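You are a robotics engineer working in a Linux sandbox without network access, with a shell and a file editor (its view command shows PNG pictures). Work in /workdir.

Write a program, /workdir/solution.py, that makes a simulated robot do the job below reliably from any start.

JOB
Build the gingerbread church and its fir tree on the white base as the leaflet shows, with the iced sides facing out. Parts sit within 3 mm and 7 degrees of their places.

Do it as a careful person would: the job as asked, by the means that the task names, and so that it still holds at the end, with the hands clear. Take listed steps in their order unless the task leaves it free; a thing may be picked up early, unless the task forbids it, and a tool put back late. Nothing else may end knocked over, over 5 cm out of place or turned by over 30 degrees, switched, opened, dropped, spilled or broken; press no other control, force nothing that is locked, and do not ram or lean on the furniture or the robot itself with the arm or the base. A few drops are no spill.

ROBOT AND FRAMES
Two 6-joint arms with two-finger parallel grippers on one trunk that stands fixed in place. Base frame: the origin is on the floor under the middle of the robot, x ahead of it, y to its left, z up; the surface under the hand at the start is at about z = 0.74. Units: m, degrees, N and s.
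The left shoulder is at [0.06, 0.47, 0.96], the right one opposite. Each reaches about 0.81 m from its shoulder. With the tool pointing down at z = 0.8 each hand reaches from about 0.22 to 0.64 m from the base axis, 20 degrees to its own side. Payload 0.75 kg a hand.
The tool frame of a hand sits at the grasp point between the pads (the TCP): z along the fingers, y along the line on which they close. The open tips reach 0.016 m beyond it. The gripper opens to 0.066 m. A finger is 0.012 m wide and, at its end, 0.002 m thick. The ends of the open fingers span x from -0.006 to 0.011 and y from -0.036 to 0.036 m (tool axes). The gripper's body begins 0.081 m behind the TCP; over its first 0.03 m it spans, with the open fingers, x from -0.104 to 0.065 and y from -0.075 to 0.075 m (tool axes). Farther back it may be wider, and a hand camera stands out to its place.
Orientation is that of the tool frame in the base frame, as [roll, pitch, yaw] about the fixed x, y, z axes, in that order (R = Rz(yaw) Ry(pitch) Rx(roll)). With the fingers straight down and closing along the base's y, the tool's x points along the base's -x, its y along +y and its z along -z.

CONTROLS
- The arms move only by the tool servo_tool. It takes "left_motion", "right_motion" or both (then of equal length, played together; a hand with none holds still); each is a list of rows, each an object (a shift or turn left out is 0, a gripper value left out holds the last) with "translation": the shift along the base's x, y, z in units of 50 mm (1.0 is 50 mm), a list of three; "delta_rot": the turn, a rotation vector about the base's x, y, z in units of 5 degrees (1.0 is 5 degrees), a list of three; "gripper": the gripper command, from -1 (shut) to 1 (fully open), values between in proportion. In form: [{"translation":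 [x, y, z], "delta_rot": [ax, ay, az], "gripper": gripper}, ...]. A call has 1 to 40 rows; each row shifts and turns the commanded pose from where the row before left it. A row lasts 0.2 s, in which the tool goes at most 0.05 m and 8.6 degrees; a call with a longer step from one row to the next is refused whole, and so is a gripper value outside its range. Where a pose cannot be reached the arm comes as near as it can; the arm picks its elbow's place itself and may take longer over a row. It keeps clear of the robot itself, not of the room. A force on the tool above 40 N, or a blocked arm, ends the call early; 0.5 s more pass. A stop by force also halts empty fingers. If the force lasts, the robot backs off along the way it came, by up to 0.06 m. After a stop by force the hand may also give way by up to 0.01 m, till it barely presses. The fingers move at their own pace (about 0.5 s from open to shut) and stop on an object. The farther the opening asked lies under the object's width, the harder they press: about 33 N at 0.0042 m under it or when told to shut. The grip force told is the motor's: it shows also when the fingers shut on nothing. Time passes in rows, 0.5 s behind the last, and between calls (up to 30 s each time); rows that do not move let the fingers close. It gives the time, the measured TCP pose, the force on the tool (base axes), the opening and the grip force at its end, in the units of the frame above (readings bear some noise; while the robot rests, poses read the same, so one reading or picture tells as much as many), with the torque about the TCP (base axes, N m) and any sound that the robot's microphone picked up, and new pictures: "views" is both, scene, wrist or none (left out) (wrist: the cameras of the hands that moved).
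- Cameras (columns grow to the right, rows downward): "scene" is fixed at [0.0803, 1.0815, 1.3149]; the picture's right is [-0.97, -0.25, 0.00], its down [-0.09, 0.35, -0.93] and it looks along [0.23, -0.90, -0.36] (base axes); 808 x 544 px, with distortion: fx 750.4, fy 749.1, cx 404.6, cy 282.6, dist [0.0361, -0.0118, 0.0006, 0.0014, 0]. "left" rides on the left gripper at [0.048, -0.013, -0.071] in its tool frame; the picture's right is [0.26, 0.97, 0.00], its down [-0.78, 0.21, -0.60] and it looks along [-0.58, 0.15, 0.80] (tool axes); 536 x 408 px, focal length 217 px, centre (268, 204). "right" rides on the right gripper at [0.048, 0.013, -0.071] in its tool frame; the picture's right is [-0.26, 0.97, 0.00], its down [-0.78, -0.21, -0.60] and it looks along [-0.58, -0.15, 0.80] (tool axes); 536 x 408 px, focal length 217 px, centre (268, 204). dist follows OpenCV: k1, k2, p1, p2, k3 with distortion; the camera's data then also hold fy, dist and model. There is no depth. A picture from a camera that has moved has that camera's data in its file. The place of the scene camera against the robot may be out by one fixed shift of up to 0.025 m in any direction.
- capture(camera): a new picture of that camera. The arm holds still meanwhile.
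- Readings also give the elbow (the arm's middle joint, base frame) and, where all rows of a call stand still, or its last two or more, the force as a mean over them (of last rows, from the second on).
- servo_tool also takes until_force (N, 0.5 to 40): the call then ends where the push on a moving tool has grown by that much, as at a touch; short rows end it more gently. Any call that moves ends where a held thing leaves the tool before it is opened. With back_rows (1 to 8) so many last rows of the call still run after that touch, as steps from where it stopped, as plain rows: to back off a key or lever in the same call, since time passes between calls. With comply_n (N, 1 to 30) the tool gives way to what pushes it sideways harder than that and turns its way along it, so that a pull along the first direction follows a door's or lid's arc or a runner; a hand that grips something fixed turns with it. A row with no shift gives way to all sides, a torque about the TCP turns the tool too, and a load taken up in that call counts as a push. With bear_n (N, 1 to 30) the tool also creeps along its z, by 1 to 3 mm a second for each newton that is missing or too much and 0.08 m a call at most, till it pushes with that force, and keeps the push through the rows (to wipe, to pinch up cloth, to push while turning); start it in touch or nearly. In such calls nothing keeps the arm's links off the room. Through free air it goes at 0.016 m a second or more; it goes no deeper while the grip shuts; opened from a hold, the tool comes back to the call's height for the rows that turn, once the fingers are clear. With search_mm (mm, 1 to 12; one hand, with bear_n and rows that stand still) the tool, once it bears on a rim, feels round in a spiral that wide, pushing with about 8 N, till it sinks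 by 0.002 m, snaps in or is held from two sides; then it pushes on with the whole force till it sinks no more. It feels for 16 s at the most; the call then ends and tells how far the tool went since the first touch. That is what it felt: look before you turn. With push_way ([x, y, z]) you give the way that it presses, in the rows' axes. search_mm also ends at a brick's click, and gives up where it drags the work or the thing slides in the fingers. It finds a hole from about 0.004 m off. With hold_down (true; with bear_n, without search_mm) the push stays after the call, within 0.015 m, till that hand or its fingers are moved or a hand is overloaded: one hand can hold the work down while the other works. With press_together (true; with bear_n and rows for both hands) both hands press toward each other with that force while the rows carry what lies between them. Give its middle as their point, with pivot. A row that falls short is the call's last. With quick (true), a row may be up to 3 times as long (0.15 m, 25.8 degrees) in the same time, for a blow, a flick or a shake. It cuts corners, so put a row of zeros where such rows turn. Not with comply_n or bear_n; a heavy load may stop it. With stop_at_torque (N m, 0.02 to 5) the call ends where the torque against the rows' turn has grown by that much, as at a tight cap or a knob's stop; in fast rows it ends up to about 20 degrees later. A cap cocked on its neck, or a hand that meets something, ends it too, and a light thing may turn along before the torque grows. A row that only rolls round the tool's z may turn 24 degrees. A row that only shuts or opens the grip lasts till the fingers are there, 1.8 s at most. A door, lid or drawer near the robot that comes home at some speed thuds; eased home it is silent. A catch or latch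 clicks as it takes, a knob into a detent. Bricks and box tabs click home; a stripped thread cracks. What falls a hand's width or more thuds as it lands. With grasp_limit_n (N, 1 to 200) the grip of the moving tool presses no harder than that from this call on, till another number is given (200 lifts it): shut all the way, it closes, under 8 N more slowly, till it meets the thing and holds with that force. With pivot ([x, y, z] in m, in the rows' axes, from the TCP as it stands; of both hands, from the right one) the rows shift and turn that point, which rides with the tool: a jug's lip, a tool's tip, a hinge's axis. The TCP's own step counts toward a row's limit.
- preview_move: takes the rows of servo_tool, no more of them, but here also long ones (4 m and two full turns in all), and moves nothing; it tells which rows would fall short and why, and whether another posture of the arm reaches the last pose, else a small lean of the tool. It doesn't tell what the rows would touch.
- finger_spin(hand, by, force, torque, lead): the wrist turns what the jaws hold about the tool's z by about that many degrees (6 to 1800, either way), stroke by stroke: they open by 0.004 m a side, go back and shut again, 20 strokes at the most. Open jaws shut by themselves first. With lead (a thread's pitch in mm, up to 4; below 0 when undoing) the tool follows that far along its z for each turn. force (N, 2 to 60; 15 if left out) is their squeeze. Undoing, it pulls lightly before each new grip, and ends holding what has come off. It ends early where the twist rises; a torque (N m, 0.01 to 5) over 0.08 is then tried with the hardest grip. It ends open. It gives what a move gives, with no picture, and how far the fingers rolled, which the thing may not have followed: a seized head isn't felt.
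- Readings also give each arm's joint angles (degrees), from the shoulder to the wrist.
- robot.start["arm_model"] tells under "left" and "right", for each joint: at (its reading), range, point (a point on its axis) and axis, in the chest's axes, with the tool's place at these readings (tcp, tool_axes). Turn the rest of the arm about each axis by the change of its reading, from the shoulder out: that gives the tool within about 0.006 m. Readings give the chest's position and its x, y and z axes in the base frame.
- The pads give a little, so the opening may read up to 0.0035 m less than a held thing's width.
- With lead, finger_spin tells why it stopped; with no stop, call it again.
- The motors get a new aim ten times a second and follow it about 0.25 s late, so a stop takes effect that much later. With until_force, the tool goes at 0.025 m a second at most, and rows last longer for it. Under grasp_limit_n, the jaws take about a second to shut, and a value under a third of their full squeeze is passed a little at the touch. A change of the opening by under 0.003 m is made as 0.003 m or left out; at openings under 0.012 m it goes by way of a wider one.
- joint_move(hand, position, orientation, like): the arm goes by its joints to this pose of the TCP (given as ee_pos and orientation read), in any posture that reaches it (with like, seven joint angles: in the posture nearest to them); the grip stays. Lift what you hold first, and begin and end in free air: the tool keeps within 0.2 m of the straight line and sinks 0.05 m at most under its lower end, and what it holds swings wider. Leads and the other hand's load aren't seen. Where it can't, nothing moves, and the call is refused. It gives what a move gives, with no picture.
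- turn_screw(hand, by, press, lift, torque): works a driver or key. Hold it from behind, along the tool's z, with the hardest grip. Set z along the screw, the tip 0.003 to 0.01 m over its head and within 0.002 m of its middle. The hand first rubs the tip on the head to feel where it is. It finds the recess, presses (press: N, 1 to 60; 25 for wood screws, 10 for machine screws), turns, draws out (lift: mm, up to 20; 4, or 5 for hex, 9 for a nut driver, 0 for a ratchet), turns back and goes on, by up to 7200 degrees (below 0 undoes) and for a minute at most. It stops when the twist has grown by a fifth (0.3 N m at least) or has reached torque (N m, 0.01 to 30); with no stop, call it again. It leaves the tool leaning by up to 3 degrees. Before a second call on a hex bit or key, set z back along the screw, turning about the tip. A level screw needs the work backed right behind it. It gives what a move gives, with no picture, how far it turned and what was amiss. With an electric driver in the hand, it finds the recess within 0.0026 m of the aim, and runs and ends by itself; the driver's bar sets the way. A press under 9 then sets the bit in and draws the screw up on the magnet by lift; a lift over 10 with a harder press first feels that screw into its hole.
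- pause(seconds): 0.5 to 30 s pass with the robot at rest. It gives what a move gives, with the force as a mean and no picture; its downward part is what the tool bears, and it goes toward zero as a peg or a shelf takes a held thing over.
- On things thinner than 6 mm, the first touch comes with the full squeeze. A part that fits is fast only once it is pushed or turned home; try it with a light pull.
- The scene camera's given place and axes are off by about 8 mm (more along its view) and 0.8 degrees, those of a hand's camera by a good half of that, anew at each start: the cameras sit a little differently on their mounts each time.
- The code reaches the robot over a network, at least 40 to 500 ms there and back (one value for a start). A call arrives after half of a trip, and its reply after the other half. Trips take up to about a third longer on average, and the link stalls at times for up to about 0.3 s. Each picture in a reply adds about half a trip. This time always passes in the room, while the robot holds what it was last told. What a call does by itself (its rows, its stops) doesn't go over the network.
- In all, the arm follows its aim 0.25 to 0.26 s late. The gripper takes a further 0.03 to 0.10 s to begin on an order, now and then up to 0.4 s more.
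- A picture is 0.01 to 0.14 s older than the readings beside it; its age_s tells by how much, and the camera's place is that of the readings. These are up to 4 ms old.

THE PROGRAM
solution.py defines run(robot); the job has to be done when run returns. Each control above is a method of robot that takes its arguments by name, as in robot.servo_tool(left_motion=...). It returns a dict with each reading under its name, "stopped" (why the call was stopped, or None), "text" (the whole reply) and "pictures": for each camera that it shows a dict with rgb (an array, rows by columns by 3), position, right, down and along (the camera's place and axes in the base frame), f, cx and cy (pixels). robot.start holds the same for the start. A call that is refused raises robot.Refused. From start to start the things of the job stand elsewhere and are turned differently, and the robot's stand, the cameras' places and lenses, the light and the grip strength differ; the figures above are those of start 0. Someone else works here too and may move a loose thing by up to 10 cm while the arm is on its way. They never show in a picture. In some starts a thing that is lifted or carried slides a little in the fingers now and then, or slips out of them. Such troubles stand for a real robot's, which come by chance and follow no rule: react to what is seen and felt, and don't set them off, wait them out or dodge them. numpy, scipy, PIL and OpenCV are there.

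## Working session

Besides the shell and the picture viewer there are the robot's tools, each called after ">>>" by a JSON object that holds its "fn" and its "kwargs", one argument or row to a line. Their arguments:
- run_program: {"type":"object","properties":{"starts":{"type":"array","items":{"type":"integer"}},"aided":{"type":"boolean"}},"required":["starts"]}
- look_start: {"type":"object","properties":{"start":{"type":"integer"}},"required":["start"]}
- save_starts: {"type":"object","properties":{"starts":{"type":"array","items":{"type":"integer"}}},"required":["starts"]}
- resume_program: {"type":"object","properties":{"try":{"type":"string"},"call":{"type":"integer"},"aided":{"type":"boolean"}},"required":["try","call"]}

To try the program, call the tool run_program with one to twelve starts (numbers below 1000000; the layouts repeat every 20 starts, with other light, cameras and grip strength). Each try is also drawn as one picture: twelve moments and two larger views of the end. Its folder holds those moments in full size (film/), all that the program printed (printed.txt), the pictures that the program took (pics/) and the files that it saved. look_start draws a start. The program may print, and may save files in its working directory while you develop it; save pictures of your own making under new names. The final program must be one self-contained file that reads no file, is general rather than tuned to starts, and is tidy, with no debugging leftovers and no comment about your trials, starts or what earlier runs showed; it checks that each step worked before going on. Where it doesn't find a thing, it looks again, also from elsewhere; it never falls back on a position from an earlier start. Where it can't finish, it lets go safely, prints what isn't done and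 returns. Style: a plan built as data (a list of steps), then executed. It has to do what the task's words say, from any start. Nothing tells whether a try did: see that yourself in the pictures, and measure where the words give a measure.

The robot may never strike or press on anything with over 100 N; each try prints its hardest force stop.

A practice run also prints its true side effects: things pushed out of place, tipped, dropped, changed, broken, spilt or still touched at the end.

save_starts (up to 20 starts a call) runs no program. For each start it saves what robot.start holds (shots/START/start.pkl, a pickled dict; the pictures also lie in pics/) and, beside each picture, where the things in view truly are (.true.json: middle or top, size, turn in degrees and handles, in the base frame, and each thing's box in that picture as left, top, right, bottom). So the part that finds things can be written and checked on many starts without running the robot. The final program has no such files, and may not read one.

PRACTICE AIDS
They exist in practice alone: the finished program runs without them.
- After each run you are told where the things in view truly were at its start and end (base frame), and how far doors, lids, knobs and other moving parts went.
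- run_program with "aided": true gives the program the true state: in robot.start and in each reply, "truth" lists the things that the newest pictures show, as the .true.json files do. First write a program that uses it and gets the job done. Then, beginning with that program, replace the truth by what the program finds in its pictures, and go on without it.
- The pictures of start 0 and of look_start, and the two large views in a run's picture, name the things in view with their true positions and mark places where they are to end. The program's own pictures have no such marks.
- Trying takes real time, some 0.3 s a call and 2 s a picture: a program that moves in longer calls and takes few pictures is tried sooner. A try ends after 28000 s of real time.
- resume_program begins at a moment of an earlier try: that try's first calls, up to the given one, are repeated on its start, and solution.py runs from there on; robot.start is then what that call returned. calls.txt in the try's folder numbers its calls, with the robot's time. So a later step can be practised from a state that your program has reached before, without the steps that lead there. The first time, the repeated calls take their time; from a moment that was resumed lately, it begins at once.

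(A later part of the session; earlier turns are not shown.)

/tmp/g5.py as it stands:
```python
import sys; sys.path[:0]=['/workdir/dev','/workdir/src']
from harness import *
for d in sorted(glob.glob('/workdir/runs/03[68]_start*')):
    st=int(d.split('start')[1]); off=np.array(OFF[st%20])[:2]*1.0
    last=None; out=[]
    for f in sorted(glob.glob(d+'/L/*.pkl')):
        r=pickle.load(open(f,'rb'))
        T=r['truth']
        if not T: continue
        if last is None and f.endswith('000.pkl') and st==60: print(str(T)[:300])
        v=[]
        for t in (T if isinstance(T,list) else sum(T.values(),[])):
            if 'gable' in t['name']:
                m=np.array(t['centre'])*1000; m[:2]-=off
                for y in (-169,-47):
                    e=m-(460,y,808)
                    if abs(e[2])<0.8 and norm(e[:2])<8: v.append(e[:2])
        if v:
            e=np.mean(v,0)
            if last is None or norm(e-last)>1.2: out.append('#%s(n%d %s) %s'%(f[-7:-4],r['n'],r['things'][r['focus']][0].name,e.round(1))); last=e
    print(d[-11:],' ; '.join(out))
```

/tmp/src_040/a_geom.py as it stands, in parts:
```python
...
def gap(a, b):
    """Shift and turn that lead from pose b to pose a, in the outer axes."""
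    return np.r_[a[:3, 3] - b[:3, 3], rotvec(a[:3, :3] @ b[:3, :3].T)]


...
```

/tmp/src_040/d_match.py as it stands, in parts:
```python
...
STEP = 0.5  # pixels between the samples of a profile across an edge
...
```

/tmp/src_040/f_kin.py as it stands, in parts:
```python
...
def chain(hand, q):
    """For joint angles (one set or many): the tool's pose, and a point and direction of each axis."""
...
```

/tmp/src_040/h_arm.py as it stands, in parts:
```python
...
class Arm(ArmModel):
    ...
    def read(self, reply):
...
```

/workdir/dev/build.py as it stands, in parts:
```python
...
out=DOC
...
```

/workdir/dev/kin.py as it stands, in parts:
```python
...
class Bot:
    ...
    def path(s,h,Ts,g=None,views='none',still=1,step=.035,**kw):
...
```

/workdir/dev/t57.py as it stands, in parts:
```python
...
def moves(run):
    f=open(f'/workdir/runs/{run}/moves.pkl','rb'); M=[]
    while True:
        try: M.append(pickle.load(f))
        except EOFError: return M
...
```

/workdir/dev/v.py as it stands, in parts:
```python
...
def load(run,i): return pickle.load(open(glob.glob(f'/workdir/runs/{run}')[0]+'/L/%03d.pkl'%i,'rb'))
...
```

```bash
cd /workdir; sed -i "s/t\['middle'\]/t['centre']/" /tmp/g5.py; python /tmp/g5.py 2>&1 | cut -c1-330 | tail -25
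```

```text
[{'name': 'gingerbread gable wall', 'centre': [0.53, -0.27, 0.802], 'size': [0.132, 0.008, 0.104], 'yaw': -90.0, 'tilt': 0, 'foot_top_z': [0.75, 0.854]}, {'name': 'gingerbread gable wall', 'centre': [0.53, -0.415, 0.802], 'size': [0.132, 0.008, 0.104], 'yaw': -90.0, 'tilt': 0, 'foot_top_z': [0.75, 0
036_start60 #019(n29 gable wall) [0. 0.]
036_start61 #019(n26 gable wall) [0. 1.]
036_start62 #020(n33 gable wall) [0. 0.]
036_start63 #020(n41 gable wall) [0. 0.]
036_start65 #021(n46 gable wall) [1. 0.]
036_start67 #027(n36 gable wall) [0. 0.]
036_start68 #019(n28 gable wall) [0. 0.]
036_start73 #019(n27 gable wall) [0. 0.]
036_start74 #019(n30 gable wall) [0. 0.]
036_start76 #019(n28 gable wall) [1. 0.]
036_start79 #020(n36 gable wall) [1. 0.]
036_start92 #023(n39 gable wall) [0. 1.]
038_start44 #019(n35 gable wall) [0. 0.]
038_start61 #020(n28 gable wall) [0. 0.]
038_start66 #019(n33 gable wall) [0. 0.]
038_start69 #019(n27 gable wall) [0. 0.]
038_start70 #019(n31 gable wall) [1. 0.]
038_start71 #028(n45 gable wall) [1. 0.] ; #052(n97 long wall) [0.5 2. ] ; #054(n108 long wall) [0.5 0. ]
038_start75 #019(n32 gable wall) [1. 0.]
038_start77 #020(n36 gable wall) [0. 0.]
038_start78 #019(n28 gable wall) [0. 1.]
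038_start80 #019(n32 gable wall) [0. 0.] ; #043(n81 long wall) [0.5 1.5] ; #044(n92 long wall) [3. 0.]
038_start83 #028(n37 gable wall) [1. 0.]
038_start93 #020(n32 gable wall) [0. 0.]
```

```bash
cd /workdir; sed -n '/STEP 2 /,/STEP 4 /p' runs/038_start80/out.txt | cut -c1-170; echo ------; sed -n '/#50 /,/#55 /p' runs/038_start71/out.txt | cut -c1-170; echo -----; ls runs/040_start129/pics | grep png | tr '\n' ' ' | cut -c1-900
```

```text
51 STEP 2 long wall
51 transfer 0.5 long wall right [ 0.  0. 52.] t10
52 #29 r t170/559 long wall 697 0.61 4842 1.00 | 0.80 0.61 0.69 0.52
53 #30 r t174/566 long wall 745 0.54 9863 1.00 | 0.75 0.54 0.58 0.57
53 grasp [-0.59 -0.50 1.16 | -0.30 0.28 0.01]
54 shut 3.10 6.70 26.10
55 #31 r t180/579 long wall 550 0.78 9299 1.00 | 0.79 0.78 0.77 0.75
56 #32 r t189/604 long wall 567 0.69 8657 1.00 | 0.87 0.69 0.68 0.31
60 #33 l t205/644 long wall 240 0.65 5635 0.99 | 0.83 0.65 0.70
61 #34 r t211/663 long wall 557 0.68 9179 1.00 | 0.82 0.68 0.70 0.26
61 above [0.64 0.09 18.75 | 0.39 0.00 -0.22]
62 hover [0.3 0.7 0.3] [13.2  9.9 -3.3]
63 peck 0 [ 0. -0.] [-0.39 0.72 8.41 | -0.04 -0.08 0.23] 8.50 [-5.7 -4.7  1.1] 26.20
64 peck 0 [ 0. -0.] [-0.41 0.71 5.40 | -0.03 0.03 0.22] 4.91 [-0.2 -0.9  3. ] 26.20
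65 peck 0 [ 0. -0.] [0.19 0.38 -0.20 | -0.04 -0.06 0.10] -1.60 [3.4 2.4 6.1] 26.20
66 #35 l t219/687 long wall 144 0.74 4001 0.99 | 0.81 0.74 0.74 0.77
66 seen [0.34 0.58 -0.46 | 0.21 -0.14 0.11]
68 #36 r t225/704 long wall 630 0.78 5596 1.00 | 0.88 0.78 0.80 0.78
69 #37 l t228/712 long wall 235 0.57 5033 0.99 | 0.83 0.57 0.68 0.46
69 PLACED long wall [0.91 0.80 -0.49 | 0.78 -0.33 0.11] [-0.3  0.7 -0.5]
69 STEP 3 long wall
69 transfer 0.2 long wall right [ 0.  0. 52.] t0
70 #38 r t237/727 long wall 744 0.58 5237 0.98 | 0.71 0.48 0.58 TAKEN [0.92 4.25 1.81 | 3.82 -0.50 0.01] 0.55
71 #39 r t241/735 long wall 1015 0.51 10076 0.98 | 0.63 0.51 0.49 0.49
71 grasp [-1.67 0.12 -2.15 | -1.23 1.72 -0.28]
74 shut 3.10 7.00 22.90
75 #40 r t248/752 long wall 716 0.63 8335 1.00 | 0.69 0.63 0.68 0.00
77 #41 r t260/779 long wall 574 0.89 8497 1.00 | 0.92
80 #42 l t271/811 long wall 734 0.67 4011 0.86 | 0.86 0.67 0.68
81 #43 r t277/830 long wall 569 0.67 8501 0.99 | 0.82 0.67 0.74 0.63
81 above [-4.10 -4.86 18.43 | 0.03 0.21 1.96]
82 hover [-5.2  4.   0.8] [-11.   -8.9   2.7]
83 hover [-4.5  4.   0.6] [-7.1 -3.   3.6]
84 hover [-4.1  3.7  0.3] [-6.1 -1.3  4.5]
85 hover [-3.8  3.5  0. ] [-8.6 -3.4  3.7]
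86 peck 0 [ 0. -0.] [-3.54 -2.55 12.30 | 0.12 0.17 0.64] 8.50 [-12.7  -7.9  10.6] 23.00
87 hover [-2.8  2.6 -2.4] [-5.   0.  -5.5]
88 hover [-2.3  1.8 -1.8] [-0.6  4.4 -4.8]
89 hover [-1.4  0.7  0.8] [-6.7 -1.4 -5.1]
90 peck 1 [-0.1 -0.1] [1.74 5.65 11.56 | 0.40 0.30 -1.77] 8.80 [-1.4  2.7  4.9] 23.00
91 peck 1 [-0.1 -0.1] [1.66 5.86 11.25 | 0.50 0.29 -1.68] 7.30 [0.1 5.8 9.4] 23.30
92 #44 l t292/887 long wall 795 0.60 4835 0.91 | 0.79 0.60 0.70
92 seen [1.46 3.08 10.50 | -0.26 0.09 -1.39]
93 hover [ 6.8 -3.4 -0.1] [ 5.9  8.6 -4.1]
94 hover [ 6.8 -3.3  0.8] [ 9.1 11.5 -3.6]
95 hover [ 6.1 -3.4  1.3] [ 8.7  9.1 -5.1]
96 hover [ 4.5 -3.2  0.1] [1.7 1.5 1.2]
97 peck 2 [0.1 0.2] [3.07 4.91 12.11 | 0.45 -0.04 -0.81] 7.00 [-2.6 -1.9  7.7] 22.60
98 hover [ 4.2 -3.1 -0.1] [ 5.4  3.7 -5.6]
99 hover [ 3.4 -3.   0.1] [10.2 10.2 -4.5]
100 hover [ 1.4 -2.6 -0.3] [10.5 10.3 -4.4]
101 hover [ 0.4 -2.1 -0.7] [10.8 10.1 -3.1]
102 peck 3 [0.1 0.1] [0.63 0.28 9.64 | -0.06 -0.31 -0.30] 8.61 [-8.4 -9.5  1.7] 22.30
103 peck 3 [0.1 0.1] [0.61 0.85 7.87 | 0.06 -0.01 -0.22] 6.14 [1.8 2.  3.6] 22.60
104 peck 3 [0.1 0.1] [0.61 0.48 6.38 | 0.07 0.08 -0.23] 4.36 [1.8 1.5 3.1] 22.20
105 peck 3 [0.1 0.1] [0.42 0.62 0.57 | 0.08 0.07 -0.26] -0.62 [0.9 1.1 4.6] 22.40
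106 peck 3 [0.1 0.1] [0.42 0.72 0.47 | 0.08 0.07 -0.26] -2.50 [0.5 0.4 6.6] 22.30
107 #45 l t311/956 long wall 735 0.66 3874 0.86 | 0.86 0.66 0.74 0.37
107 seen [-0.22 0.04 0.43 | 0.10 0.44 -0.36]
109 #46 r t316/973 long wall 566 0.69 5231 1.00 | 0.84 0.69 0.71 0.69
110 #47 l t319/980 long wall 838 0.73 4853 0.85 | 0.85 0.73 0.76 0.71
110 PLACED long wall [-0.18 -0.02 -0.21 | 0.19 -0.18 -0.52] [-0.1  0.3 -0.2]
110 STEP 4 narrow tower wall
------
88 #50 l t289/883 long wall 928 0.83 6956 0.90 | 0.90
89 #51 r t293/895 long wall 1020 0.43 9346 0.92 | 0.84 0.22 0.21 0.43 TAKEN [1.92 0.39 -2.35 | -0.38 1.22 0.39]
89 above [2.51 -0.20 21.72 | -0.17 -1.09 -0.32]
90 hover [ 0.5 -2.  -0.8] [4.7 6.2 0.8]
91 hover [-0.  -1.9 -2.7] [ 8.   9.4 -3.8]
92 hover [-0.2 -0.5  1.2] [-1.9 -3.2 -4. ]
93 peck 0 [ 0. -0.] [0.06 1.31 13.28 | -0.06 0.23 -0.47] 8.50 [2.  0.9 7.8] 25.50
94 hover [ 1.3 -0.9 -2. ] [ 0.3  0.  -7.3]
95 hover [ 1.2 -0.7 -1.5] [ 0.8 -0.1 -6.7]
96 peck 1 [-0.1 -0.1] [0.25 1.08 12.76 | -0.08 0.33 -0.36] 9.78 [1.2 0.9 7.7] 25.60
97 #52 l t304/932 long wall 531 0.69 3070 0.87 | 0.79 0.59 0.69 TAKEN [-0.70 0.07 0.82 | -0.61 -0.45 0.04] 0.40
98 #53 r t307/943 long wall 992 0.28 8969 0.97 | 0.86 0.28 0.24 0.26
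98 seen [-2.99 0.59 10.57 | -0.73 1.52 -0.13]
99 hover [-1.6  2.1 -0.9] [ 2.2  1.3 -6. ]
100 hover [-1.3  1.9  2.4] [-1.3 -1.7 -4.9]
101 hover [0.6 0.8 2.4] [3.2 2.6 1.4]
102 hover [0.7 0.8 1.3] [1.3 1.7 1.9]
103 peck 2 [0.1 0.2] [-0.76 -0.18 9.88 | -0.05 0.05 0.00] 7.07 [1.5 2.2 4.9] 25.50
104 peck 2 [0.1 0.2] [-0.37 -0.22 7.96 | -0.06 0.15 0.02] 5.57 [1.8 3.1 2.3] 25.00
105 peck 2 [0.1 0.2] [0.36 -0.70 5.49 | -0.15 -0.05 0.04] 4.07 [-1.9 -3.7  2.4] 25.40
106 peck 2 [0.1 0.2] [-0.28 -0.16 1.06 | -0.06 0.16 -0.06] -1.51 [1.7 1.5 2.6] 25.70
107 peck 2 [0.1 0.2] [-0.07 -0.25 -0.32 | -0.06 0.06 -0.05] -3.01 [-3.3 -3.3  5. ] 25.60
108 #54 l t320/987 long wall 393 0.63 2073 0.87 | 0.78 0.63 0.61 0.04
108 seen [-0.37 -0.23 -0.47 | -0.02 0.28 -0.04]
110 #55 r t325/1002 long wall 814 0.49 5273 0.98 | 0.84 0.49 0.49 0.61
-----
000_left.png 000_right.png 000_scene.png 001_left.png 002_right.png 003_right.png 005_left.png 006_right.png 008_right.png 009_right.png 011_right.png 012_left.png 014_left.png 015_left.png 017_left.png 018_right.png 020_right.png 026_right.png 028_right.png 033_left.png 039_left.png 042_right.png 043_left.png 044_right.png 046_right.png 049_right.png 050_right.png 054_left.png 061_left.png 064_right.png 065_right.png 067_right.png 070_right.png 072_right.png 078_left.png 079_right.png 087_left.png 090_right.png 091_left.png 092_right.png 093_right.png 097_right.png 100_right.png 104_left.png 105_right.png 117_left.png 118_right.png 133_right.png 134_left.png 141_left.png 143_right.png 146_left.png 147_left.png 152_left.png 156_left.png 159_right.png 167_right.png 170_left.png 171_left.png 172_left.png 175_left.png 177_left.png 180_right.png 185_right.png 188_left.png 189_left.png 190_le
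```

```bash
cd /workdir && cat > /tmp/g6.py <<'E'
import sys; sys.path[:0]=['/workdir/dev','/workdir/src']
from harness import *
for d in sorted(glob.glob('/workdir/runs/03[68]_start*')):
    M={}
    f=open(d+'/moves.pkl','rb')
    while True:
        try: r=pickle.load(f); M[r[0]]=r
        except EOFError: break
    cur=None; L=open(d+'/out.txt').read().split('\n')
    for k,l in enumerate(L):
        if ' STEP ' in l: cur=int(l.split()[2])
        if ' above ' in l and cur in (2,3):
            n=int(l.split()[0]); h=M[n][1]
            prev=[m for m in sorted(M) if m<n and M[m][1]==h and M[m][2]][-2:]
            e=lambda m:np.round(gap(*chain(h,[M[m][6],M[m][5]])[0])[:3],1)
            rest=[x for x in L[k:k+90]]; end=next(i for i,x in enumerate(rest) if 'PLACED' in x or 'TROUBLE' in x)
            miss=max([int(x.split()[2]) for x in rest[:end] if ' peck ' in x] or [-1])
            print(d[-7:],cur,h[0],*[e(m) for m in prev+[n]],l.split('above')[1],'miss',miss)
E
python /tmp/g6.py; grep -n "^LONG_WALL\|^GABLE" -A4 src/e_shapes.py
```

```text
start60 2 r [-0.4 -0.2  0.7] [-0.1 -0.1  1.6] [ 1.2  0.3 -0.5]  [0.63 -1.11 19.43 | 0.07 -0.15 0.39] miss 0
start60 3 r [-0.5 -0.7  1.2] [1.5 0.3 1.4] [ 0.2  0.9 -1.1]  [-1.70 1.34 18.75 | 0.87 0.26 0.44] miss 0
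start61 2 r [ 0.2  0.3 -0.5] [ 1.4 -0.7  3.1] [ 0.2  0.3 -1.1]  [1.19 0.71 19.31 | 0.55 -0.66 0.36] miss 0
start61 3 r [-1.2 -1.4 -0. ] [3.  0.5 1.9] [-0.3  0.  -1.2]  [-0.62 0.11 18.93 | 0.18 0.26 0.20] miss 0
start62 2 r [ 1.1 -1.   0.9] [0.7 0.1 2. ] [-1.1  0.7 -1.7]  [1.11 0.84 18.65 | -0.01 -0.24 -0.18] miss 0
start62 3 r [-0.7 -1.1  0.7] [1.6 1.  2.1] [ 0.2 -0.7 -0.6]  [1.10 0.49 19.40 | 0.01 -0.19 0.09] miss 0
start63 2 r [ 0.6 -0.7  0.6] [-0.3  1.3  0.4] [ 0.3 -1.  -1.2]  [-1.69 -0.49 18.48 | 0.19 0.22 -0.37] miss 0
start63 3 r [-0.3 -0.9 -1.4] [-0.1  1.4  0.6] [ 1.2 -0.1 -0.1]  [-0.00 0.99 19.85 | 0.12 -0.02 -0.20] miss 0
start65 2 r [ 1.3 -1.7  0.3] [-2.2  2.3  0.6] [ 1.2 -0.2  0.8]  [-0.79 -1.98 20.83 | -0.18 0.04 -0.61] miss 0
start65 3 r [-0.7 -0.4  1.4] [0.1 0.9 0.8] [ 1.6 -0.4 -1.1]  [0.26 1.95 18.56 | 0.12 -0.13 -0.29] miss 0
start67 2 r [1.1 3.  5.9] [ 1.1 -2.1 -0.8] [-0.5 -1.3 -2.4]  [-1.23 0.81 17.64 | 0.31 0.05 -0.29] miss 0
start67 3 r [ 1.7 -0.3  0.8] [ 0.6 -1.8 -0.1] [0.1 0.6 0.9]  [-1.00 0.19 20.86 | -0.12 0.26 0.31] miss 0
start68 2 r [-0.3 -0.1  0.5] [1.  0.2 1.6] [ 0.2  0.6 -0.1]  [1.39 -1.00 20.70 | -0.19 -0.77 -0.31] miss 0
start68 3 r [-0.8 -3.3 -0.1] [0.6 0.2 0.9] [-0.4  0.1 -2.4]  [-0.34 0.92 17.96 | 1.24 0.33 0.63] miss 0
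start73 2 r [-0.   0.   1.7] [ 0.5 -0.6  0.9] [ 0.1  0.4 -0.2]  [0.31 -0.28 19.02 | -0.31 0.08 -0.47] miss 0
start73 3 r [-0.2 -0.6  0.7] [-0.5 -0.6 -0.1] [ 0.2  0.1 -1. ]  [-0.36 0.03 18.88 | -0.05 0.08 0.82] miss 0
start74 2 r [ 0.8 -1.5 -0.3] [-1.  -0.8  1.6] [-1.2  0.7 -1.7]  [0.68 1.09 18.57 | 0.23 -0.01 0.04] miss 0
start74 3 r [-0.3 -0.3  0.2] [1.  0.5 0.8] [-0.4  0.  -1. ]  [0.49 -0.38 19.03 | 0.03 -0.51 -0.34] miss 0
start76 2 r [0.8 0.1 0.2] [ 1.3 -0.6  2.3] [ 0.1  0.2 -0.4]  [0.58 -0.02 19.73 | 0.40 -0.18 -0.06] miss 0
start76 3 r [-0.6 -0.2  1.1] [ 0.7 -0.6  1.3] [-0.7  0.3 -3.2]  [-0.20 -0.89 16.90 | -0.46 -0.12 0.24] miss 1
start79 2 r [-2.1 -1.4 -3.1] [3.7 0.4 3.5] [0.4 0.4 0.5]  [0.88 0.02 20.29 | 0.37 -0.30 0.06] miss 0
start79 3 r [-0.6 -0.1  0.6] [1.5 0.7 2.5] [-0.2 -1.1 -0.5]  [1.53 -0.32 19.61 | -0.04 -0.18 -0.06] miss 0
start92 2 l [ 0.  -0.9  1.9] [-0.2  0.8  0.3] [ 0.1  0.6 -0.1]  [0.28 -0.89 20.07 | -0.32 -0.03 0.34] miss 0
start92 3 r [-0.3  0.2  0.5] [ 2.5 -1.1  2.5] [ 0.6  0.6 -0.1]  [-0.50 0.53 19.93 | -0.01 -0.22 -0.07] miss 2
start44 2 r [0.9 0.8 2.3] [ 0.9 -0.5  0.8] [ 0.7  0.1 -0.4]  [-0.11 -0.38 19.33 | 0.22 0.21 -0.12] miss 0
start44 3 r [ 2.6 -0.8  1. ] [1.1 0.8 2.8] [-0.9  1.2 -0.3]  [-1.38 -0.58 19.28 | 0.11 0.08 0.01] miss 1
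start61 2 r [ 0.3 -0.8  0.5] [ 2.3 -0.6  1.7] [-0.5  0.9 -0.1]  [1.02 0.84 19.50 | -0.02 0.09 0.10] miss 0
start61 3 r [ 0.8  0.1 -0. ] [ 1.5 -0.9  0.9] [-0.8  0.3 -0.4]  [-0.53 -0.71 19.39 | -0.20 0.14 0.11] miss 1
start66 2 r [-1.   0.1  1.3] [1.3 0.4 2.4] [-0.2  0.7 -0.8]  [0.37 -0.07 19.39 | -0.04 0.36 -0.16] miss 0
start66 3 r [-1.9 -0.5 -0.5] [0.8 0.4 2.2] [ 0.4  0.5 -1.8]  [-0.52 0.51 18.34 | -0.06 -0.09 0.12] miss 0
start69 2 r [-0.9 -1.8  0.5] [2.6 0.3 2.5] [-0.5  0.2 -1.1]  [0.46 0.26 18.71 | -0.08 -0.07 -0.31] miss 2
start69 3 r [-0.4 -1.6  0.8] [1.1 0.3 1.1] [-1.3  0.9 -2.1]  [-0.83 -1.53 17.67 | -0.13 -0.01 0.20] miss 0
start70 2 r [-0.6  0.  -0.7] [-0.3  0.7  2.5] [ 0.4 -0.6 -0.5]  [-0.60 0.06 19.55 | 0.48 0.17 -0.39] miss 0
start70 3 r [ 0.2 -0.4 -0.2] [1.3 0.4 2.4] [-0.6 -0.2 -0.2]  [-0.42 -0.55 19.96 | 0.14 0.31 0.24] miss 0
start71 2 r [-0.  -0.4  0.7] [0.3 0.2 0.3] [-0.4  0.8 -0.3]  [0.19 0.08 19.55 | 0.01 0.42 -0.20] miss 0
start71 3 r [-0.   0.   0.9] [0.1 1.5 1.4] [ 0.4  0.6 -0.4]  [2.51 -0.20 21.72 | -0.17 -1.09 -0.32] miss 2
start75 2 r [-0.3 -1.2  1.6] [-0.4  0.4  0.1] [ 0.3 -1.4 -1.3]  [-1.13 0.48 18.73 | 0.56 -0.14 -0.17] miss 0
start75 3 r [ 0.5 -0.1  0.1] [0.2 0.7 1.9] [-0.4 -0.4 -0.9]  [0.61 -0.25 18.87 | -0.01 -0.11 0.45] miss 3
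start77 2 r [ 0.  -0.7 -0.6] [-0.3  0.5  2.6] [ 0.3 -0.7 -0.2]  [-2.89 -1.00 23.07 | 0.12 0.27 -0.35] miss 2
start77 3 r [0.8 0.1 1.2] [ 0.8 -0.1  2. ] [-0.3 -0.2 -2.2]  [-0.20 -0.35 17.84 | -0.18 0.12 0.48] miss 0
start78 2 r [-0.2  0.1  1.1] [ 1.9 -0.6  1.9] [-1.2  0.4 -1.9]  [0.29 1.71 17.95 | 0.44 0.16 0.23] miss 1
start78 3 r [-0.2 -2.   0.5] [0.7 0.3 1.2] [-0.6 -0.8 -1.9]  [1.29 -0.48 18.05 | 0.10 -0.32 -0.01] miss 0
start80 2 r [-0.3 -0.2  1.6] [ 0.5 -0.8  0.4] [ 0.4  0.7 -1.1]  [0.64 0.09 18.75 | 0.39 0.00 -0.22] miss 0
start80 3 r [-0.5 -1.8 -0.7] [ 1.  -0.7  1.2] [-5.1  4.  -1.8]  [-4.10 -4.86 18.43 | 0.03 0.21 1.96] miss 3
start83 2 r [-0.3  0.2 -1.5] [0.9 0.8 2.9] [ 1.5 -0.7 -0.3]  [-0.34 -1.60 19.73 | -0.04 -0.14 -0.35] miss 0
start83 3 r [-0.5 -1.7 -0.8] [-0.   2.1  1.1] [ 0.3 -0.2 -0.8]  [0.55 0.90 19.10 | 0.35 -0.23 -0.11] miss 0
start93 2 r [-0.1  0.2  2.4] [ 0.4 -2.3 -0.6] [0.7 1.3 0.4]  [1.16 -0.76 20.36 | 0.05 0.26 0.41] miss 0
start93 3 r [-0.7  0.   0.3] [ 0.4 -0.5  0.2] [-0.7 -0.6 -2.4]  [1.04 -0.88 17.49 | -0.14 -0.22 0.32] miss 1
138:GABLE = Shape(
139-    "gable wall",
140-    plate(tabbed(56, (44.9, 50.8), (59.2, 58), (65.8, 67.4), (60.2, 70), (54.8, 64.8), (0, 104)),
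141-          mirrored((42.1, 15.5), (42.1, 70.9), (0, 100.4)),
142-          [(circle(12, 0, 76.6), RED)] + [(arch(8, 24.5, 41, 54.5, x), GREEN) for x in (-18, 18)]),
--
144:LONG_WALL = Shape(
145-    "long wall",
146-    wall(112, 70, 80, *[(arch(9, 25.4, 43.1, 58.4, x), colour) for x, colour in ((-33, RED), (0, YELLOW), (33, BLUE))]),
147-    upright((40, 0, 12), (56, 12, 70)), holder(80), sided=True)
148-NARROW_WALL = Shape(
```

```bash
cd /workdir && cat > /tmp/sheet.py <<'E'
import sys,glob,cv2,numpy as np
d,a,b=sys.argv[1],int(sys.argv[2]),int(sys.argv[3])
F=sorted(glob.glob('/workdir/runs/%s/pics/*.png'%d))[a:b or None]
T=[]
for f in F:
    im=cv2.resize(cv2.imread(f),(375,286),interpolation=cv2.INTER_AREA); cv2.putText(im,f.split('/')[-1][:-4],(4,280),0,.55,(0,255,255),2); T.append(im)
while len(T)%5: T.append(T[0]*0)
cv2.imwrite('/tmp/sheet.png',np.vstack([np.hstack(T[i:i+5]) for i in range(0,len(T),5)]))
E
python /tmp/sheet.py 040_start123 -32 -7
```

```text
(no output)
```

View /tmp/sheet.png

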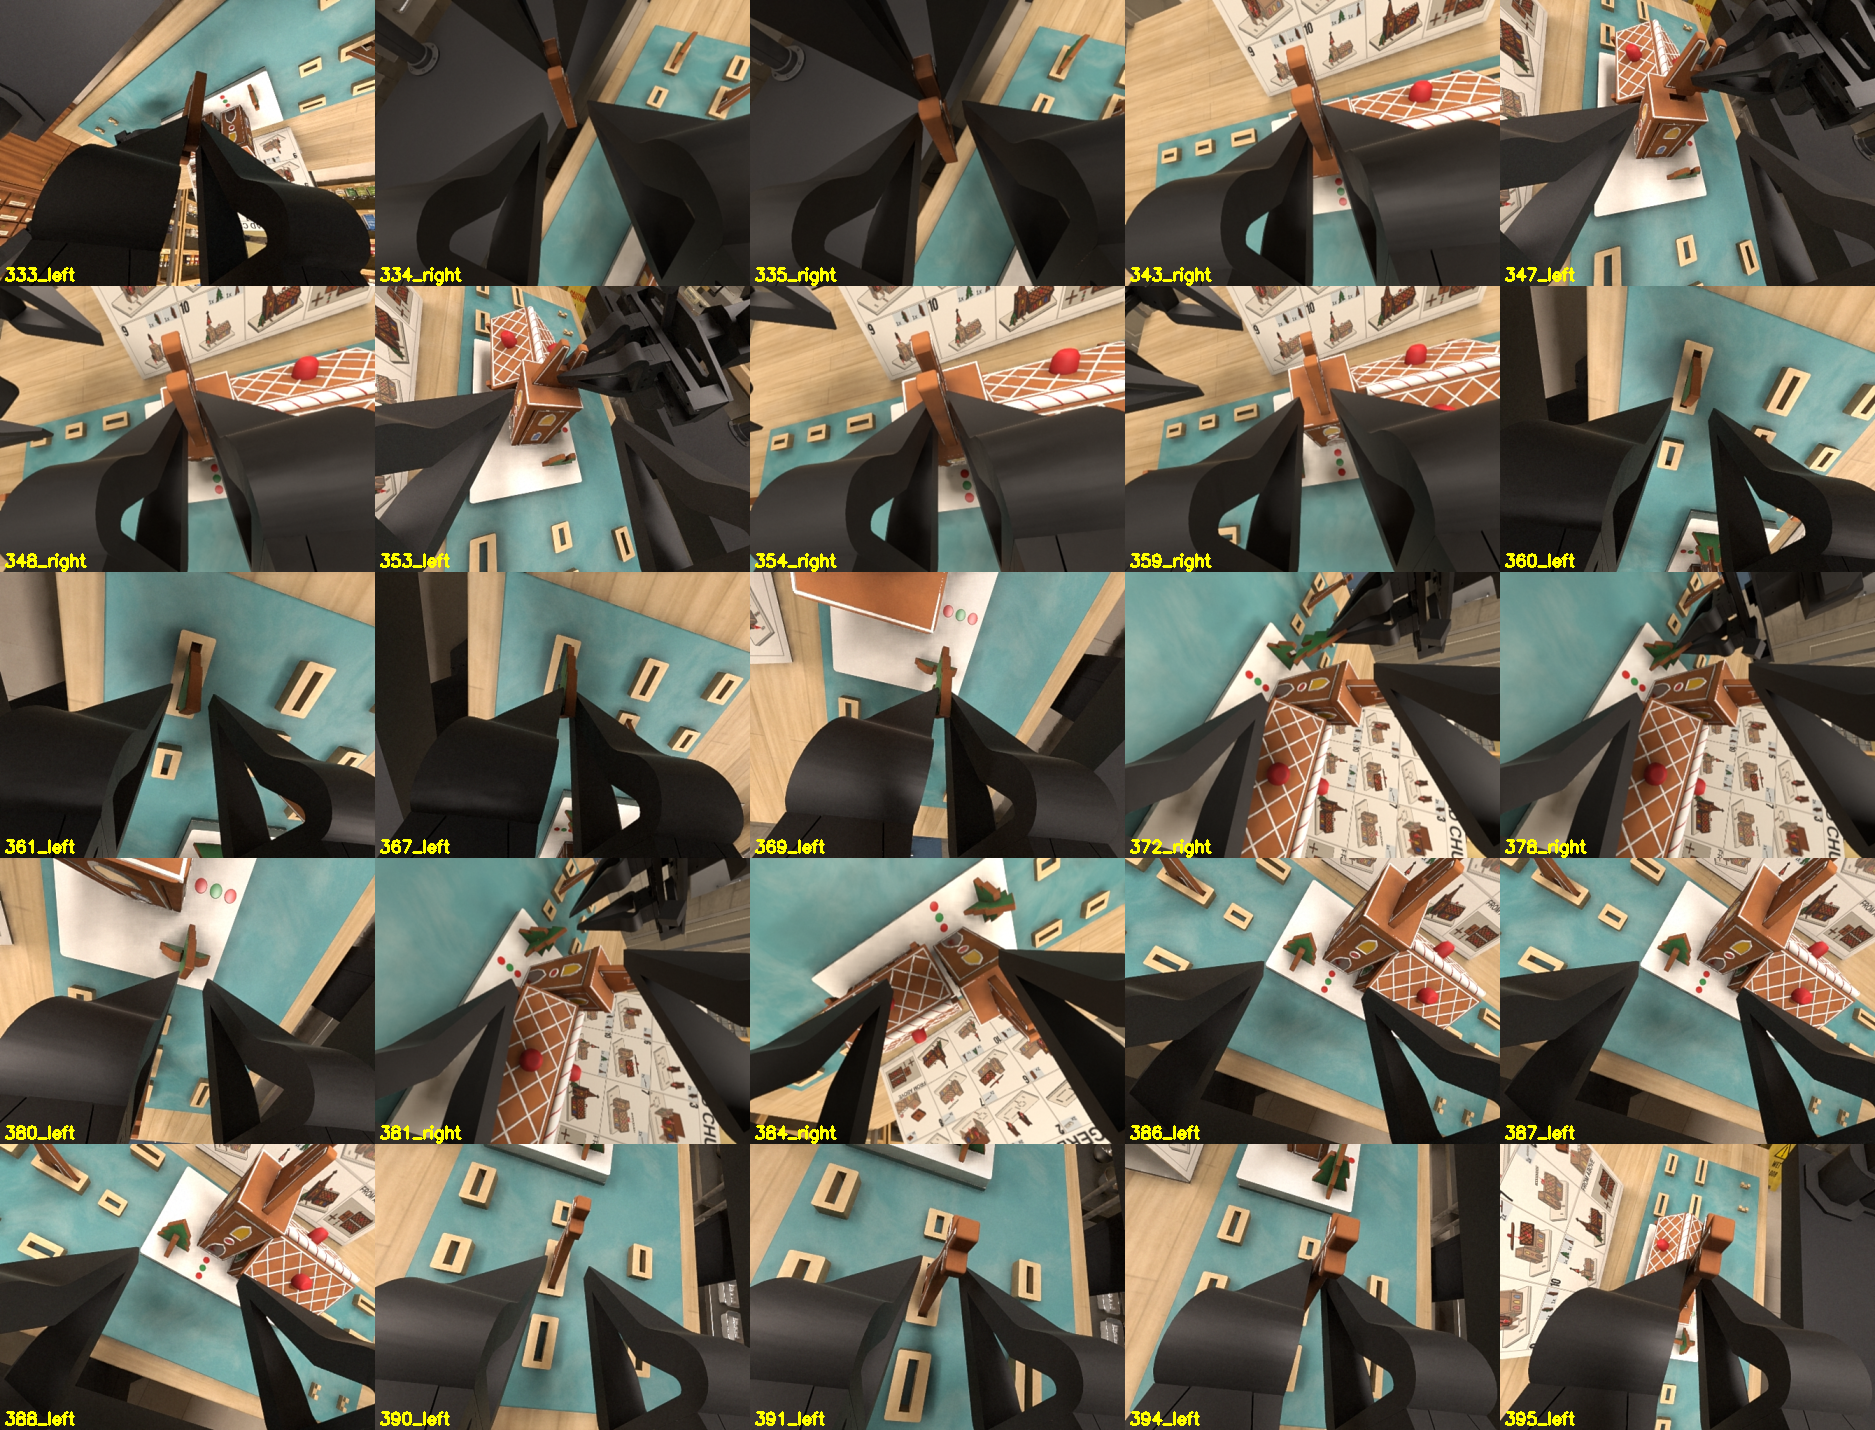

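```bash
cd /workdir && for s in 124 137 152; do ls runs/040_start$s/pics/*.png | wc -l; done; sed -i 's/(375,286)/(300,228)/; s/(4,280)/(4,222)/; s/%5/%6/; s/i+5/i+6/; s/len(T),5/len(T),6/' /tmp/sheet.py; python /tmp/sheet.py 040_start124 -82 -52; cp /tmp/sheet.png /tmp/sheet_a.png; python /tmp/sheet.py 040_start152 -57 -33; cp /tmp/sheet.png /tmp/sheet_b.png
```

```text
164
163
180
```

View /tmp/sheet_a.png

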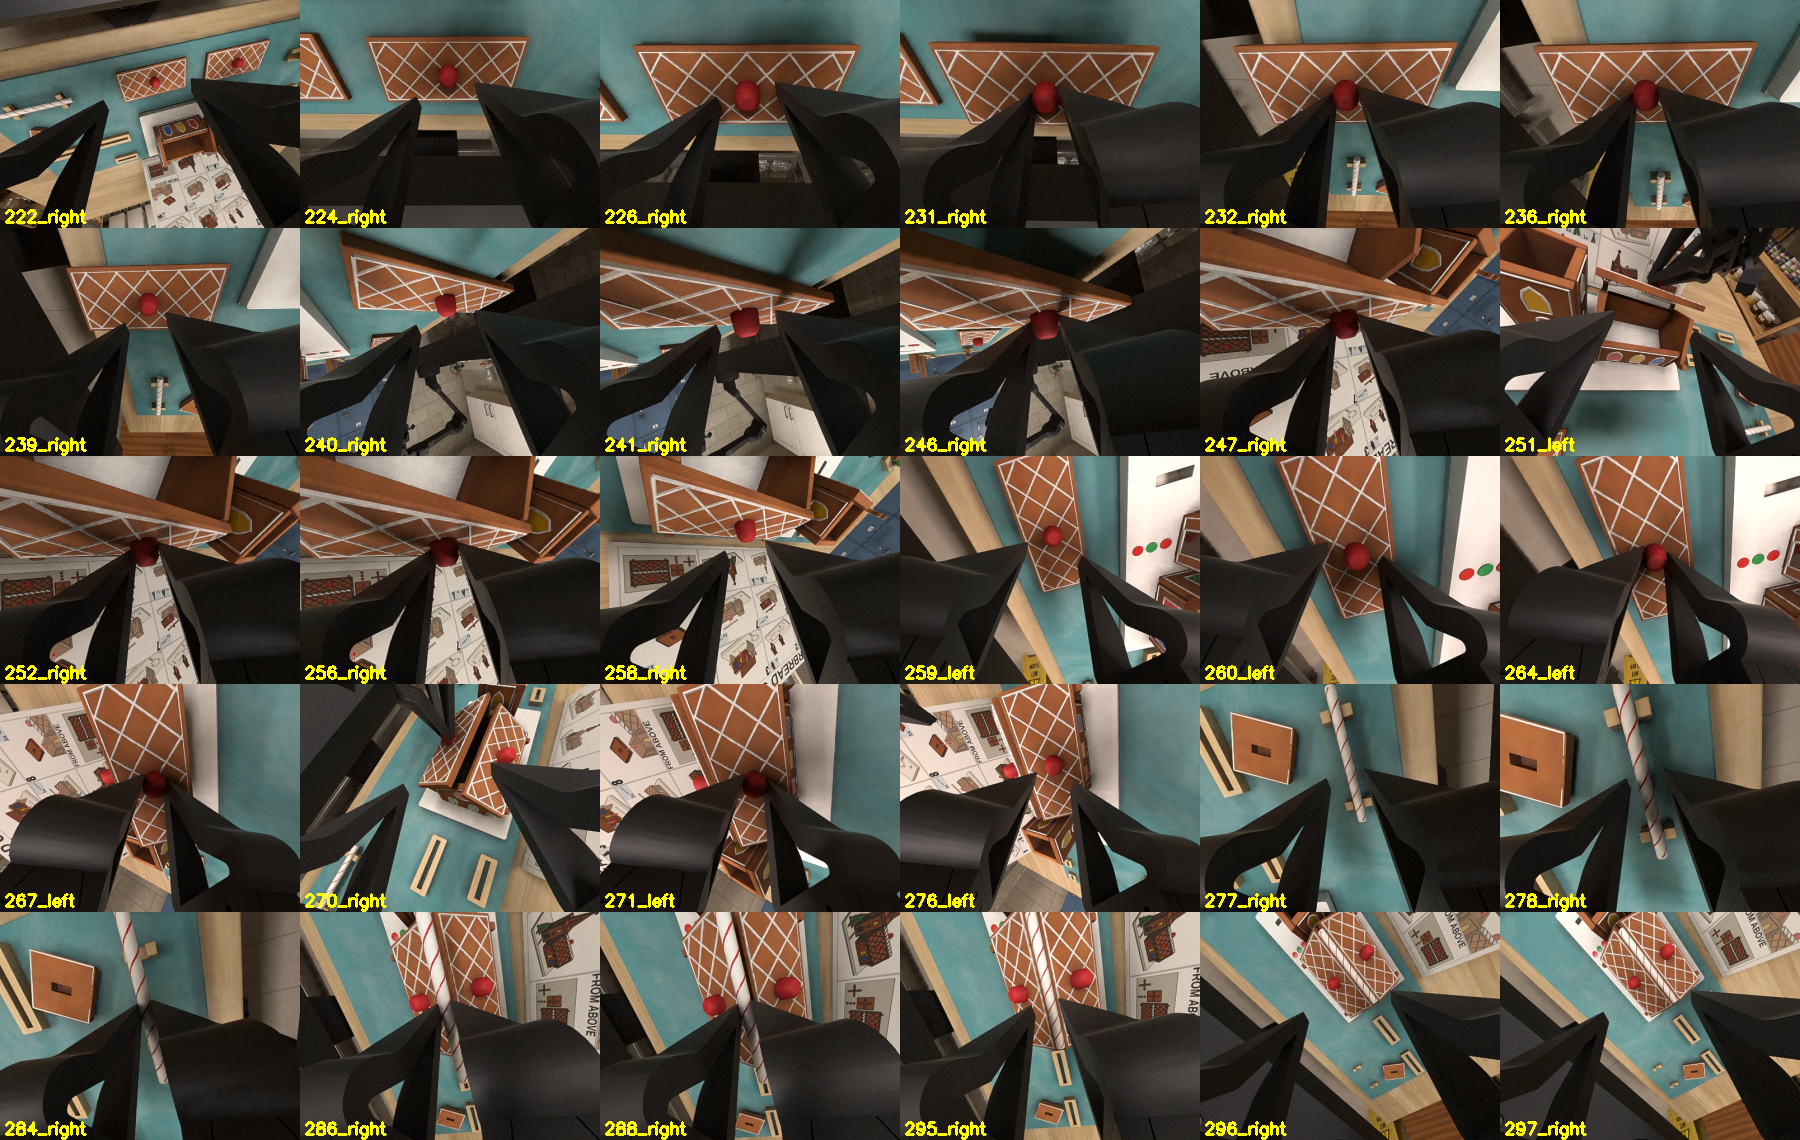

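View /tmp/sheet_b.png

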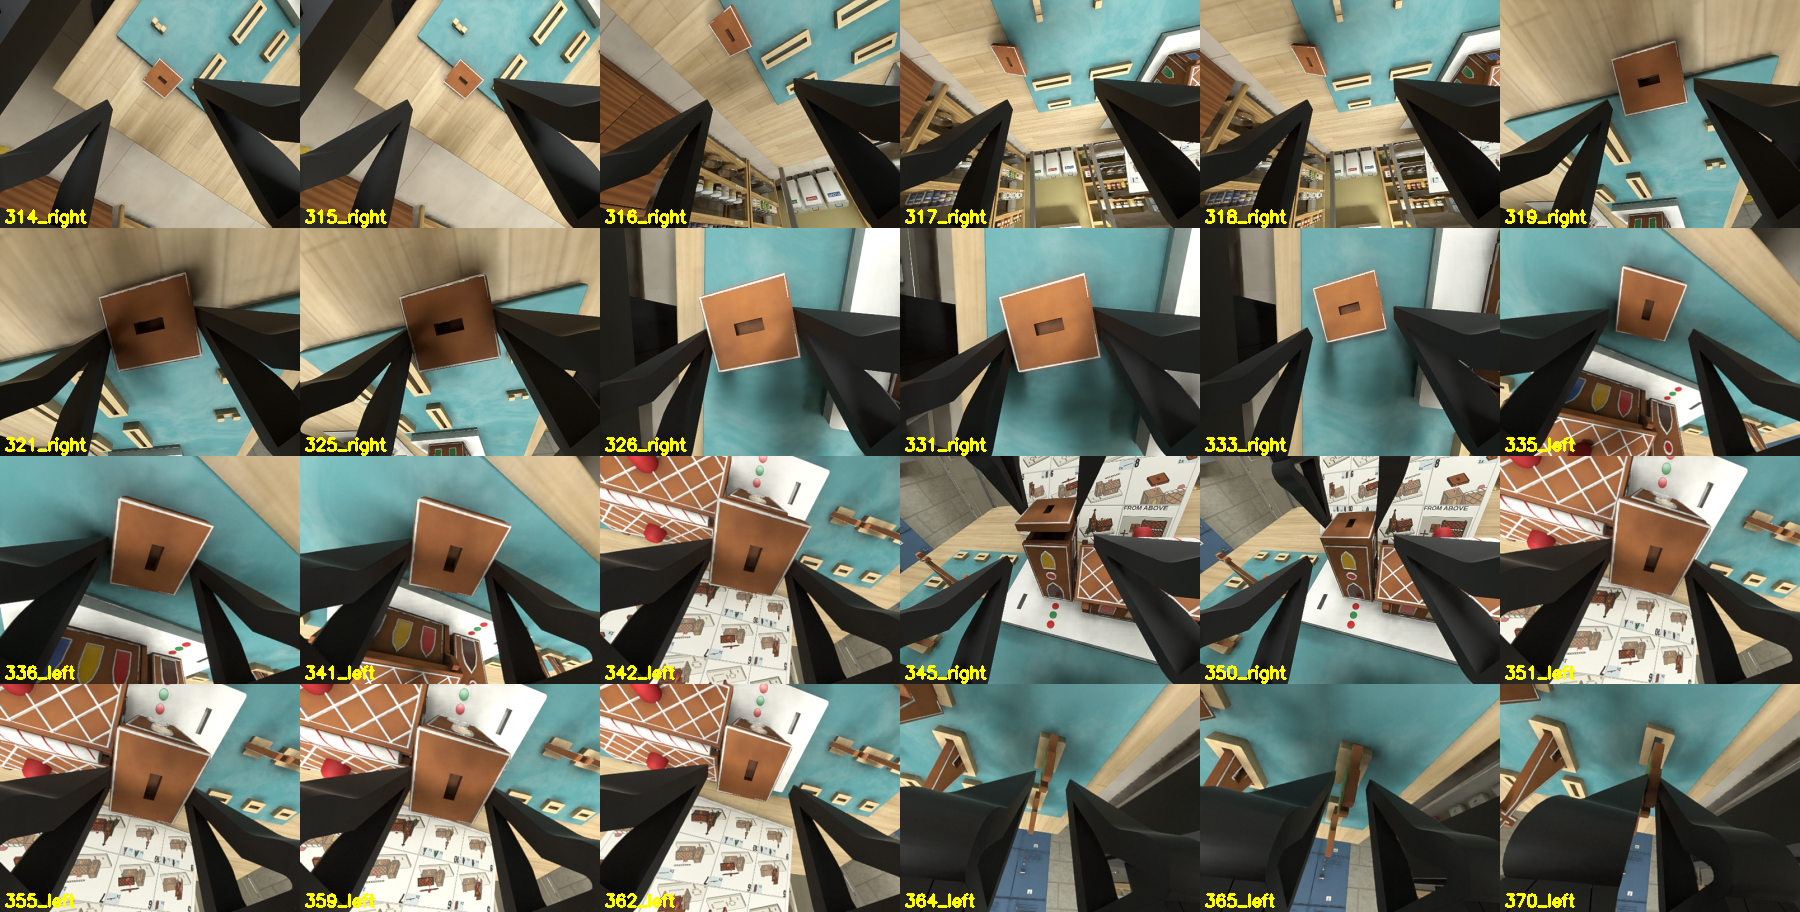

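```bash
cd /workdir && for d in runs/029_* runs/036_* runs/038_* runs/039_* runs/040_*; do s=${d##*start}; [ -s $d/printed.txt ] && echo "L$((s%20)) ${d#runs/}: $(sort $d/printed.txt | uniq -c | sed 's/ *//; s/Mishap: //' | cut -c1-80 | tr '\n' ';')"; done | sort -V; sed -n '/STEP 8 /,/TROUBLE/p' runs/038_start44/out.txt | head -20 | cut -c1-150;  sed -n '/STEP 8 /,/TROUBLE/p' runs/038_start77/out.txt | head -20 | cut -c1-150
```

```text
L0 036_start60: 1 the fir tree top slipped out of the fingers.;1 the peppermint stick slipped out of the fingers.;
L0 038_start80: 1 the left hand cannot reach there.;1 the spire foot does not line up with its place.;
L1 036_start61: 5 the fir tree top slipped out of the fingers.;
L3 038_start83: 1 the right hand cannot get there.;
L3 040_start123: 1 the fir tree top cannot be brought to its place by either arm.;1 the fir tree top sits 12 mm and 10 degrees off.;
L4 040_start124: 1 the roof slipped out of the fingers.;
L5 039_start105: 1 the right hand cannot reach there.;
L6 038_start66: 1 the narrow tower wall sits 4 mm and 4 degrees off.;1 the narrow tower wall sits 5 mm and 5 degrees off.;
L7 036_start67: 1 the tower lid has moved.;
L11 038_start71: 1 the roof slipped out of the fingers.;2 the tower lid has moved.;
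L12 039_start112: 8 the left hand cannot get there.;1 Stopped: the left hand cannot get there. Not in place: long wall, long wall, n;
L12 040_start152: 1 the tower lid was not between the fingers.;
L13 036_start73: 1 the fir tree top slipped out of the fingers.;1 the peppermint stick slipped out of the fingers.;
L17 038_start77: 1 the fir tree top slipped out of the fingers.;
L17 039_start117: 1 the fir tree top sits 5 mm and 5 degrees off.;1 the fir tree top sits 6 mm and 8 degrees off.;1 the roof slipped out of the fingers.;
L17 040_start137: 1 the long wall sits 4 mm and 5 degrees off.;1 the roof slipped out of the fingers.;
L19 036_start79: 1 the roof has moved.;
170 STEP 8 roof
170 transfer 5.2 roof right [ 0.  0. 18.] t0 -> right [ 0.  0. 18.] t50 at [278. -95. 749.]
172 #73 r t514/1465 roof 4159 0.94 27353 1.00 | 0.70
173 #74 r t517/1473 roof 4788 0.79 41350 1.00 | 0.68 0.79 0.83
173 grasp [0.57 0.76 2.94 | 0.26 0.17 -0.20]
175 shut 4.30 18.50 18.30
176 #75 r t523/1487 roof 3969 0.81 36609 0.99 | 0.69
177 #76 r t528/1502 roof 3960 0.76 36653 0.97 | 0.69 0.76 0.74 0.74
179 hover [ 0.7  0.6 -0.1] [1.4 2.5 2.2]
180 peck 0 [ 0. -0.] [0.47 0.24 1.60 | 0.14 -0.25 0.13] 0.50 [2.  1.5 3.2] 18.60
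181 peck 0 [ 0. -0.] [0.33 0.02 0.20 | 0.10 -0.16 0.12] -1.90 [-0.2  0.7  4.6] 18.10
182 #77 r t536/1525 roof 3983 0.74 36727 0.97 | 0.69 0.74 0.72 0.72
182 seen [0.37 0.05 0.05 | 0.04 -0.10 0.12]
184 #78 r t541/1538 roof 3516 0.94 24838 0.99 | 0.79
185 #79 r t547/1551 roof 3554 0.75 26232 0.98 | 0.67 0.75 0.77
186 #80 r t551/1559 roof 4557 0.61 40269 0.98 | 0.80 0.61 0.70 0.70
186 grasp [2.08 -1.15 1.41 | 0.07 0.12 0.14]
188 shut 4.30 18.90 17.80
189 #81 r t558/1577 roof 4874 0.65 41384 0.96 | 0.74 0.65 0.65 0.65
189 transfer 1.8 roof right [-0.  0. 18.] t50
182 STEP 8 roof
182 transfer 5.0 roof right [ 0.  0. 18.] t0 -> right [ 0.  0. 18.] t50 at [ 280. -100.  749.]
183 #78 r t487/1434 roof 3996 0.90 26187 1.00 | 0.72
184 #79 r t489/1439 roof 4699 0.76 40078 0.99 | 0.69 0.76 0.76
184 grasp [-0.39 1.51 0.82 | 0.17 -0.14 0.30]
186 shut 4.30 18.50 19.70
187 #80 r t495/1453 roof 3851 0.77 34646 0.99 | 0.69 0.77 0.76
188 #81 r t501/1470 roof 3908 0.73 34702 0.97 | 0.68 0.73 0.73
190 hover [-1.  -0.9 -0.9] [-4.5 -8.1  3.3]
191 peck 0 [ 0. -0.] [-0.01 0.16 1.16 | -0.06 -0.18 0.44] 0.50 [-3.1 -4.1  1.5] 19.90
192 peck 0 [ 0. -0.] [0.29 1.09 0.02 | 0.17 -0.22 0.25] -2.34 [0.5 0.8 7. ] 19.90
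193 #82 r t508/1489 roof 3909 0.74 34745 0.97 | 0.67 0.74 0.72
193 seen [0.29 1.23 -0.25 | 0.04 -0.13 0.18]
195 #83 r t512/1501 roof 3226 0.89 24002 0.99 | 0.74
196 #84 r t518/1511 roof 3412 0.71 25039 0.99 | 0.71 0.71 0.79
197 #85 r t521/1519 roof 5022 0.59 46509 0.98 | 0.55 0.59 0.63
197 grasp [2.12 0.43 2.99 | 0.29 0.05 0.38]
199 shut 4.30 19.00 19.60
200 #86 r t527/1535 roof 4871 0.50 42494 0.96 | 0.70 0.50 0.53 0.53
200 transfer 1.6 roof right [ 0. -0. 16.] t50
```

```bash
cd /workdir && sed -n '/STEP 8 /,/TROUBLE/p' runs/038_start71/out.txt | tail -14 | cut -c1-220; cat > /tmp/sheet2.py <<'E'
import sys,glob,cv2,numpy as np
T=[]
for spec in sys.argv[1:]:
    d,a,n=spec.split(':'); F=[f for f in sorted(glob.glob('/workdir/runs/%s/pics/*.png'%d)) if int(f.split('/')[-1][:3])>=int(a)][:int(n)]
    for f in F:
        im=cv2.resize(cv2.imread(f),(268,204),interpolation=cv2.INTER_AREA); cv2.putText(im,d[-3:]+' '+f.split('/')[-1][:-4],(4,198),0,.5,(0,255,255),2); T.append(im)
while len(T)%7: T.append(T[0]*0)
cv2.imwrite('/tmp/sheet.png',np.vstack([np.hstack(T[i:i+7]) for i in range(0,len(T),7)]))
E
python /tmp/sheet2.py 040_start124:196:14 040_start137:180:21
```

```text
191 grasp [0.14 1.51 1.27 | 0.21 0.14 0.35]
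194 shut 4.30 18.50 15.40
196 shut 4.81 18.10 17.00
197 #87 r t574/1589 roof 4295 0.78 30287 1.00 | 0.79 0.57 0.78 TAKEN [0.29 0.02 -0.34 | -0.03 -0.14 -0.03]
198 STOP True stopped in row 11 (right hand): the held thing left the tool; the commanded pose is now the measured one time: 578.6
left_ee_pos: [0.2454, 0.4761, 1.0388]
left_orientation: [178.2, -0.6, -177.6]
left_wrist_force: [2.4, -0.9, -0.1]
left_ft_torque: [0.06, -0.05, 0.02]
left_grip_width: 0.0178
left_grip_force: 0.0
left_joint angles: [0.1, -32.8, 0.0, 123.9, -1.8, 89.5, 2.4]
left_elbow: [-0.052, 0.4699, 1.2
198 TROUBLE the roof slipped out of the fingers
```

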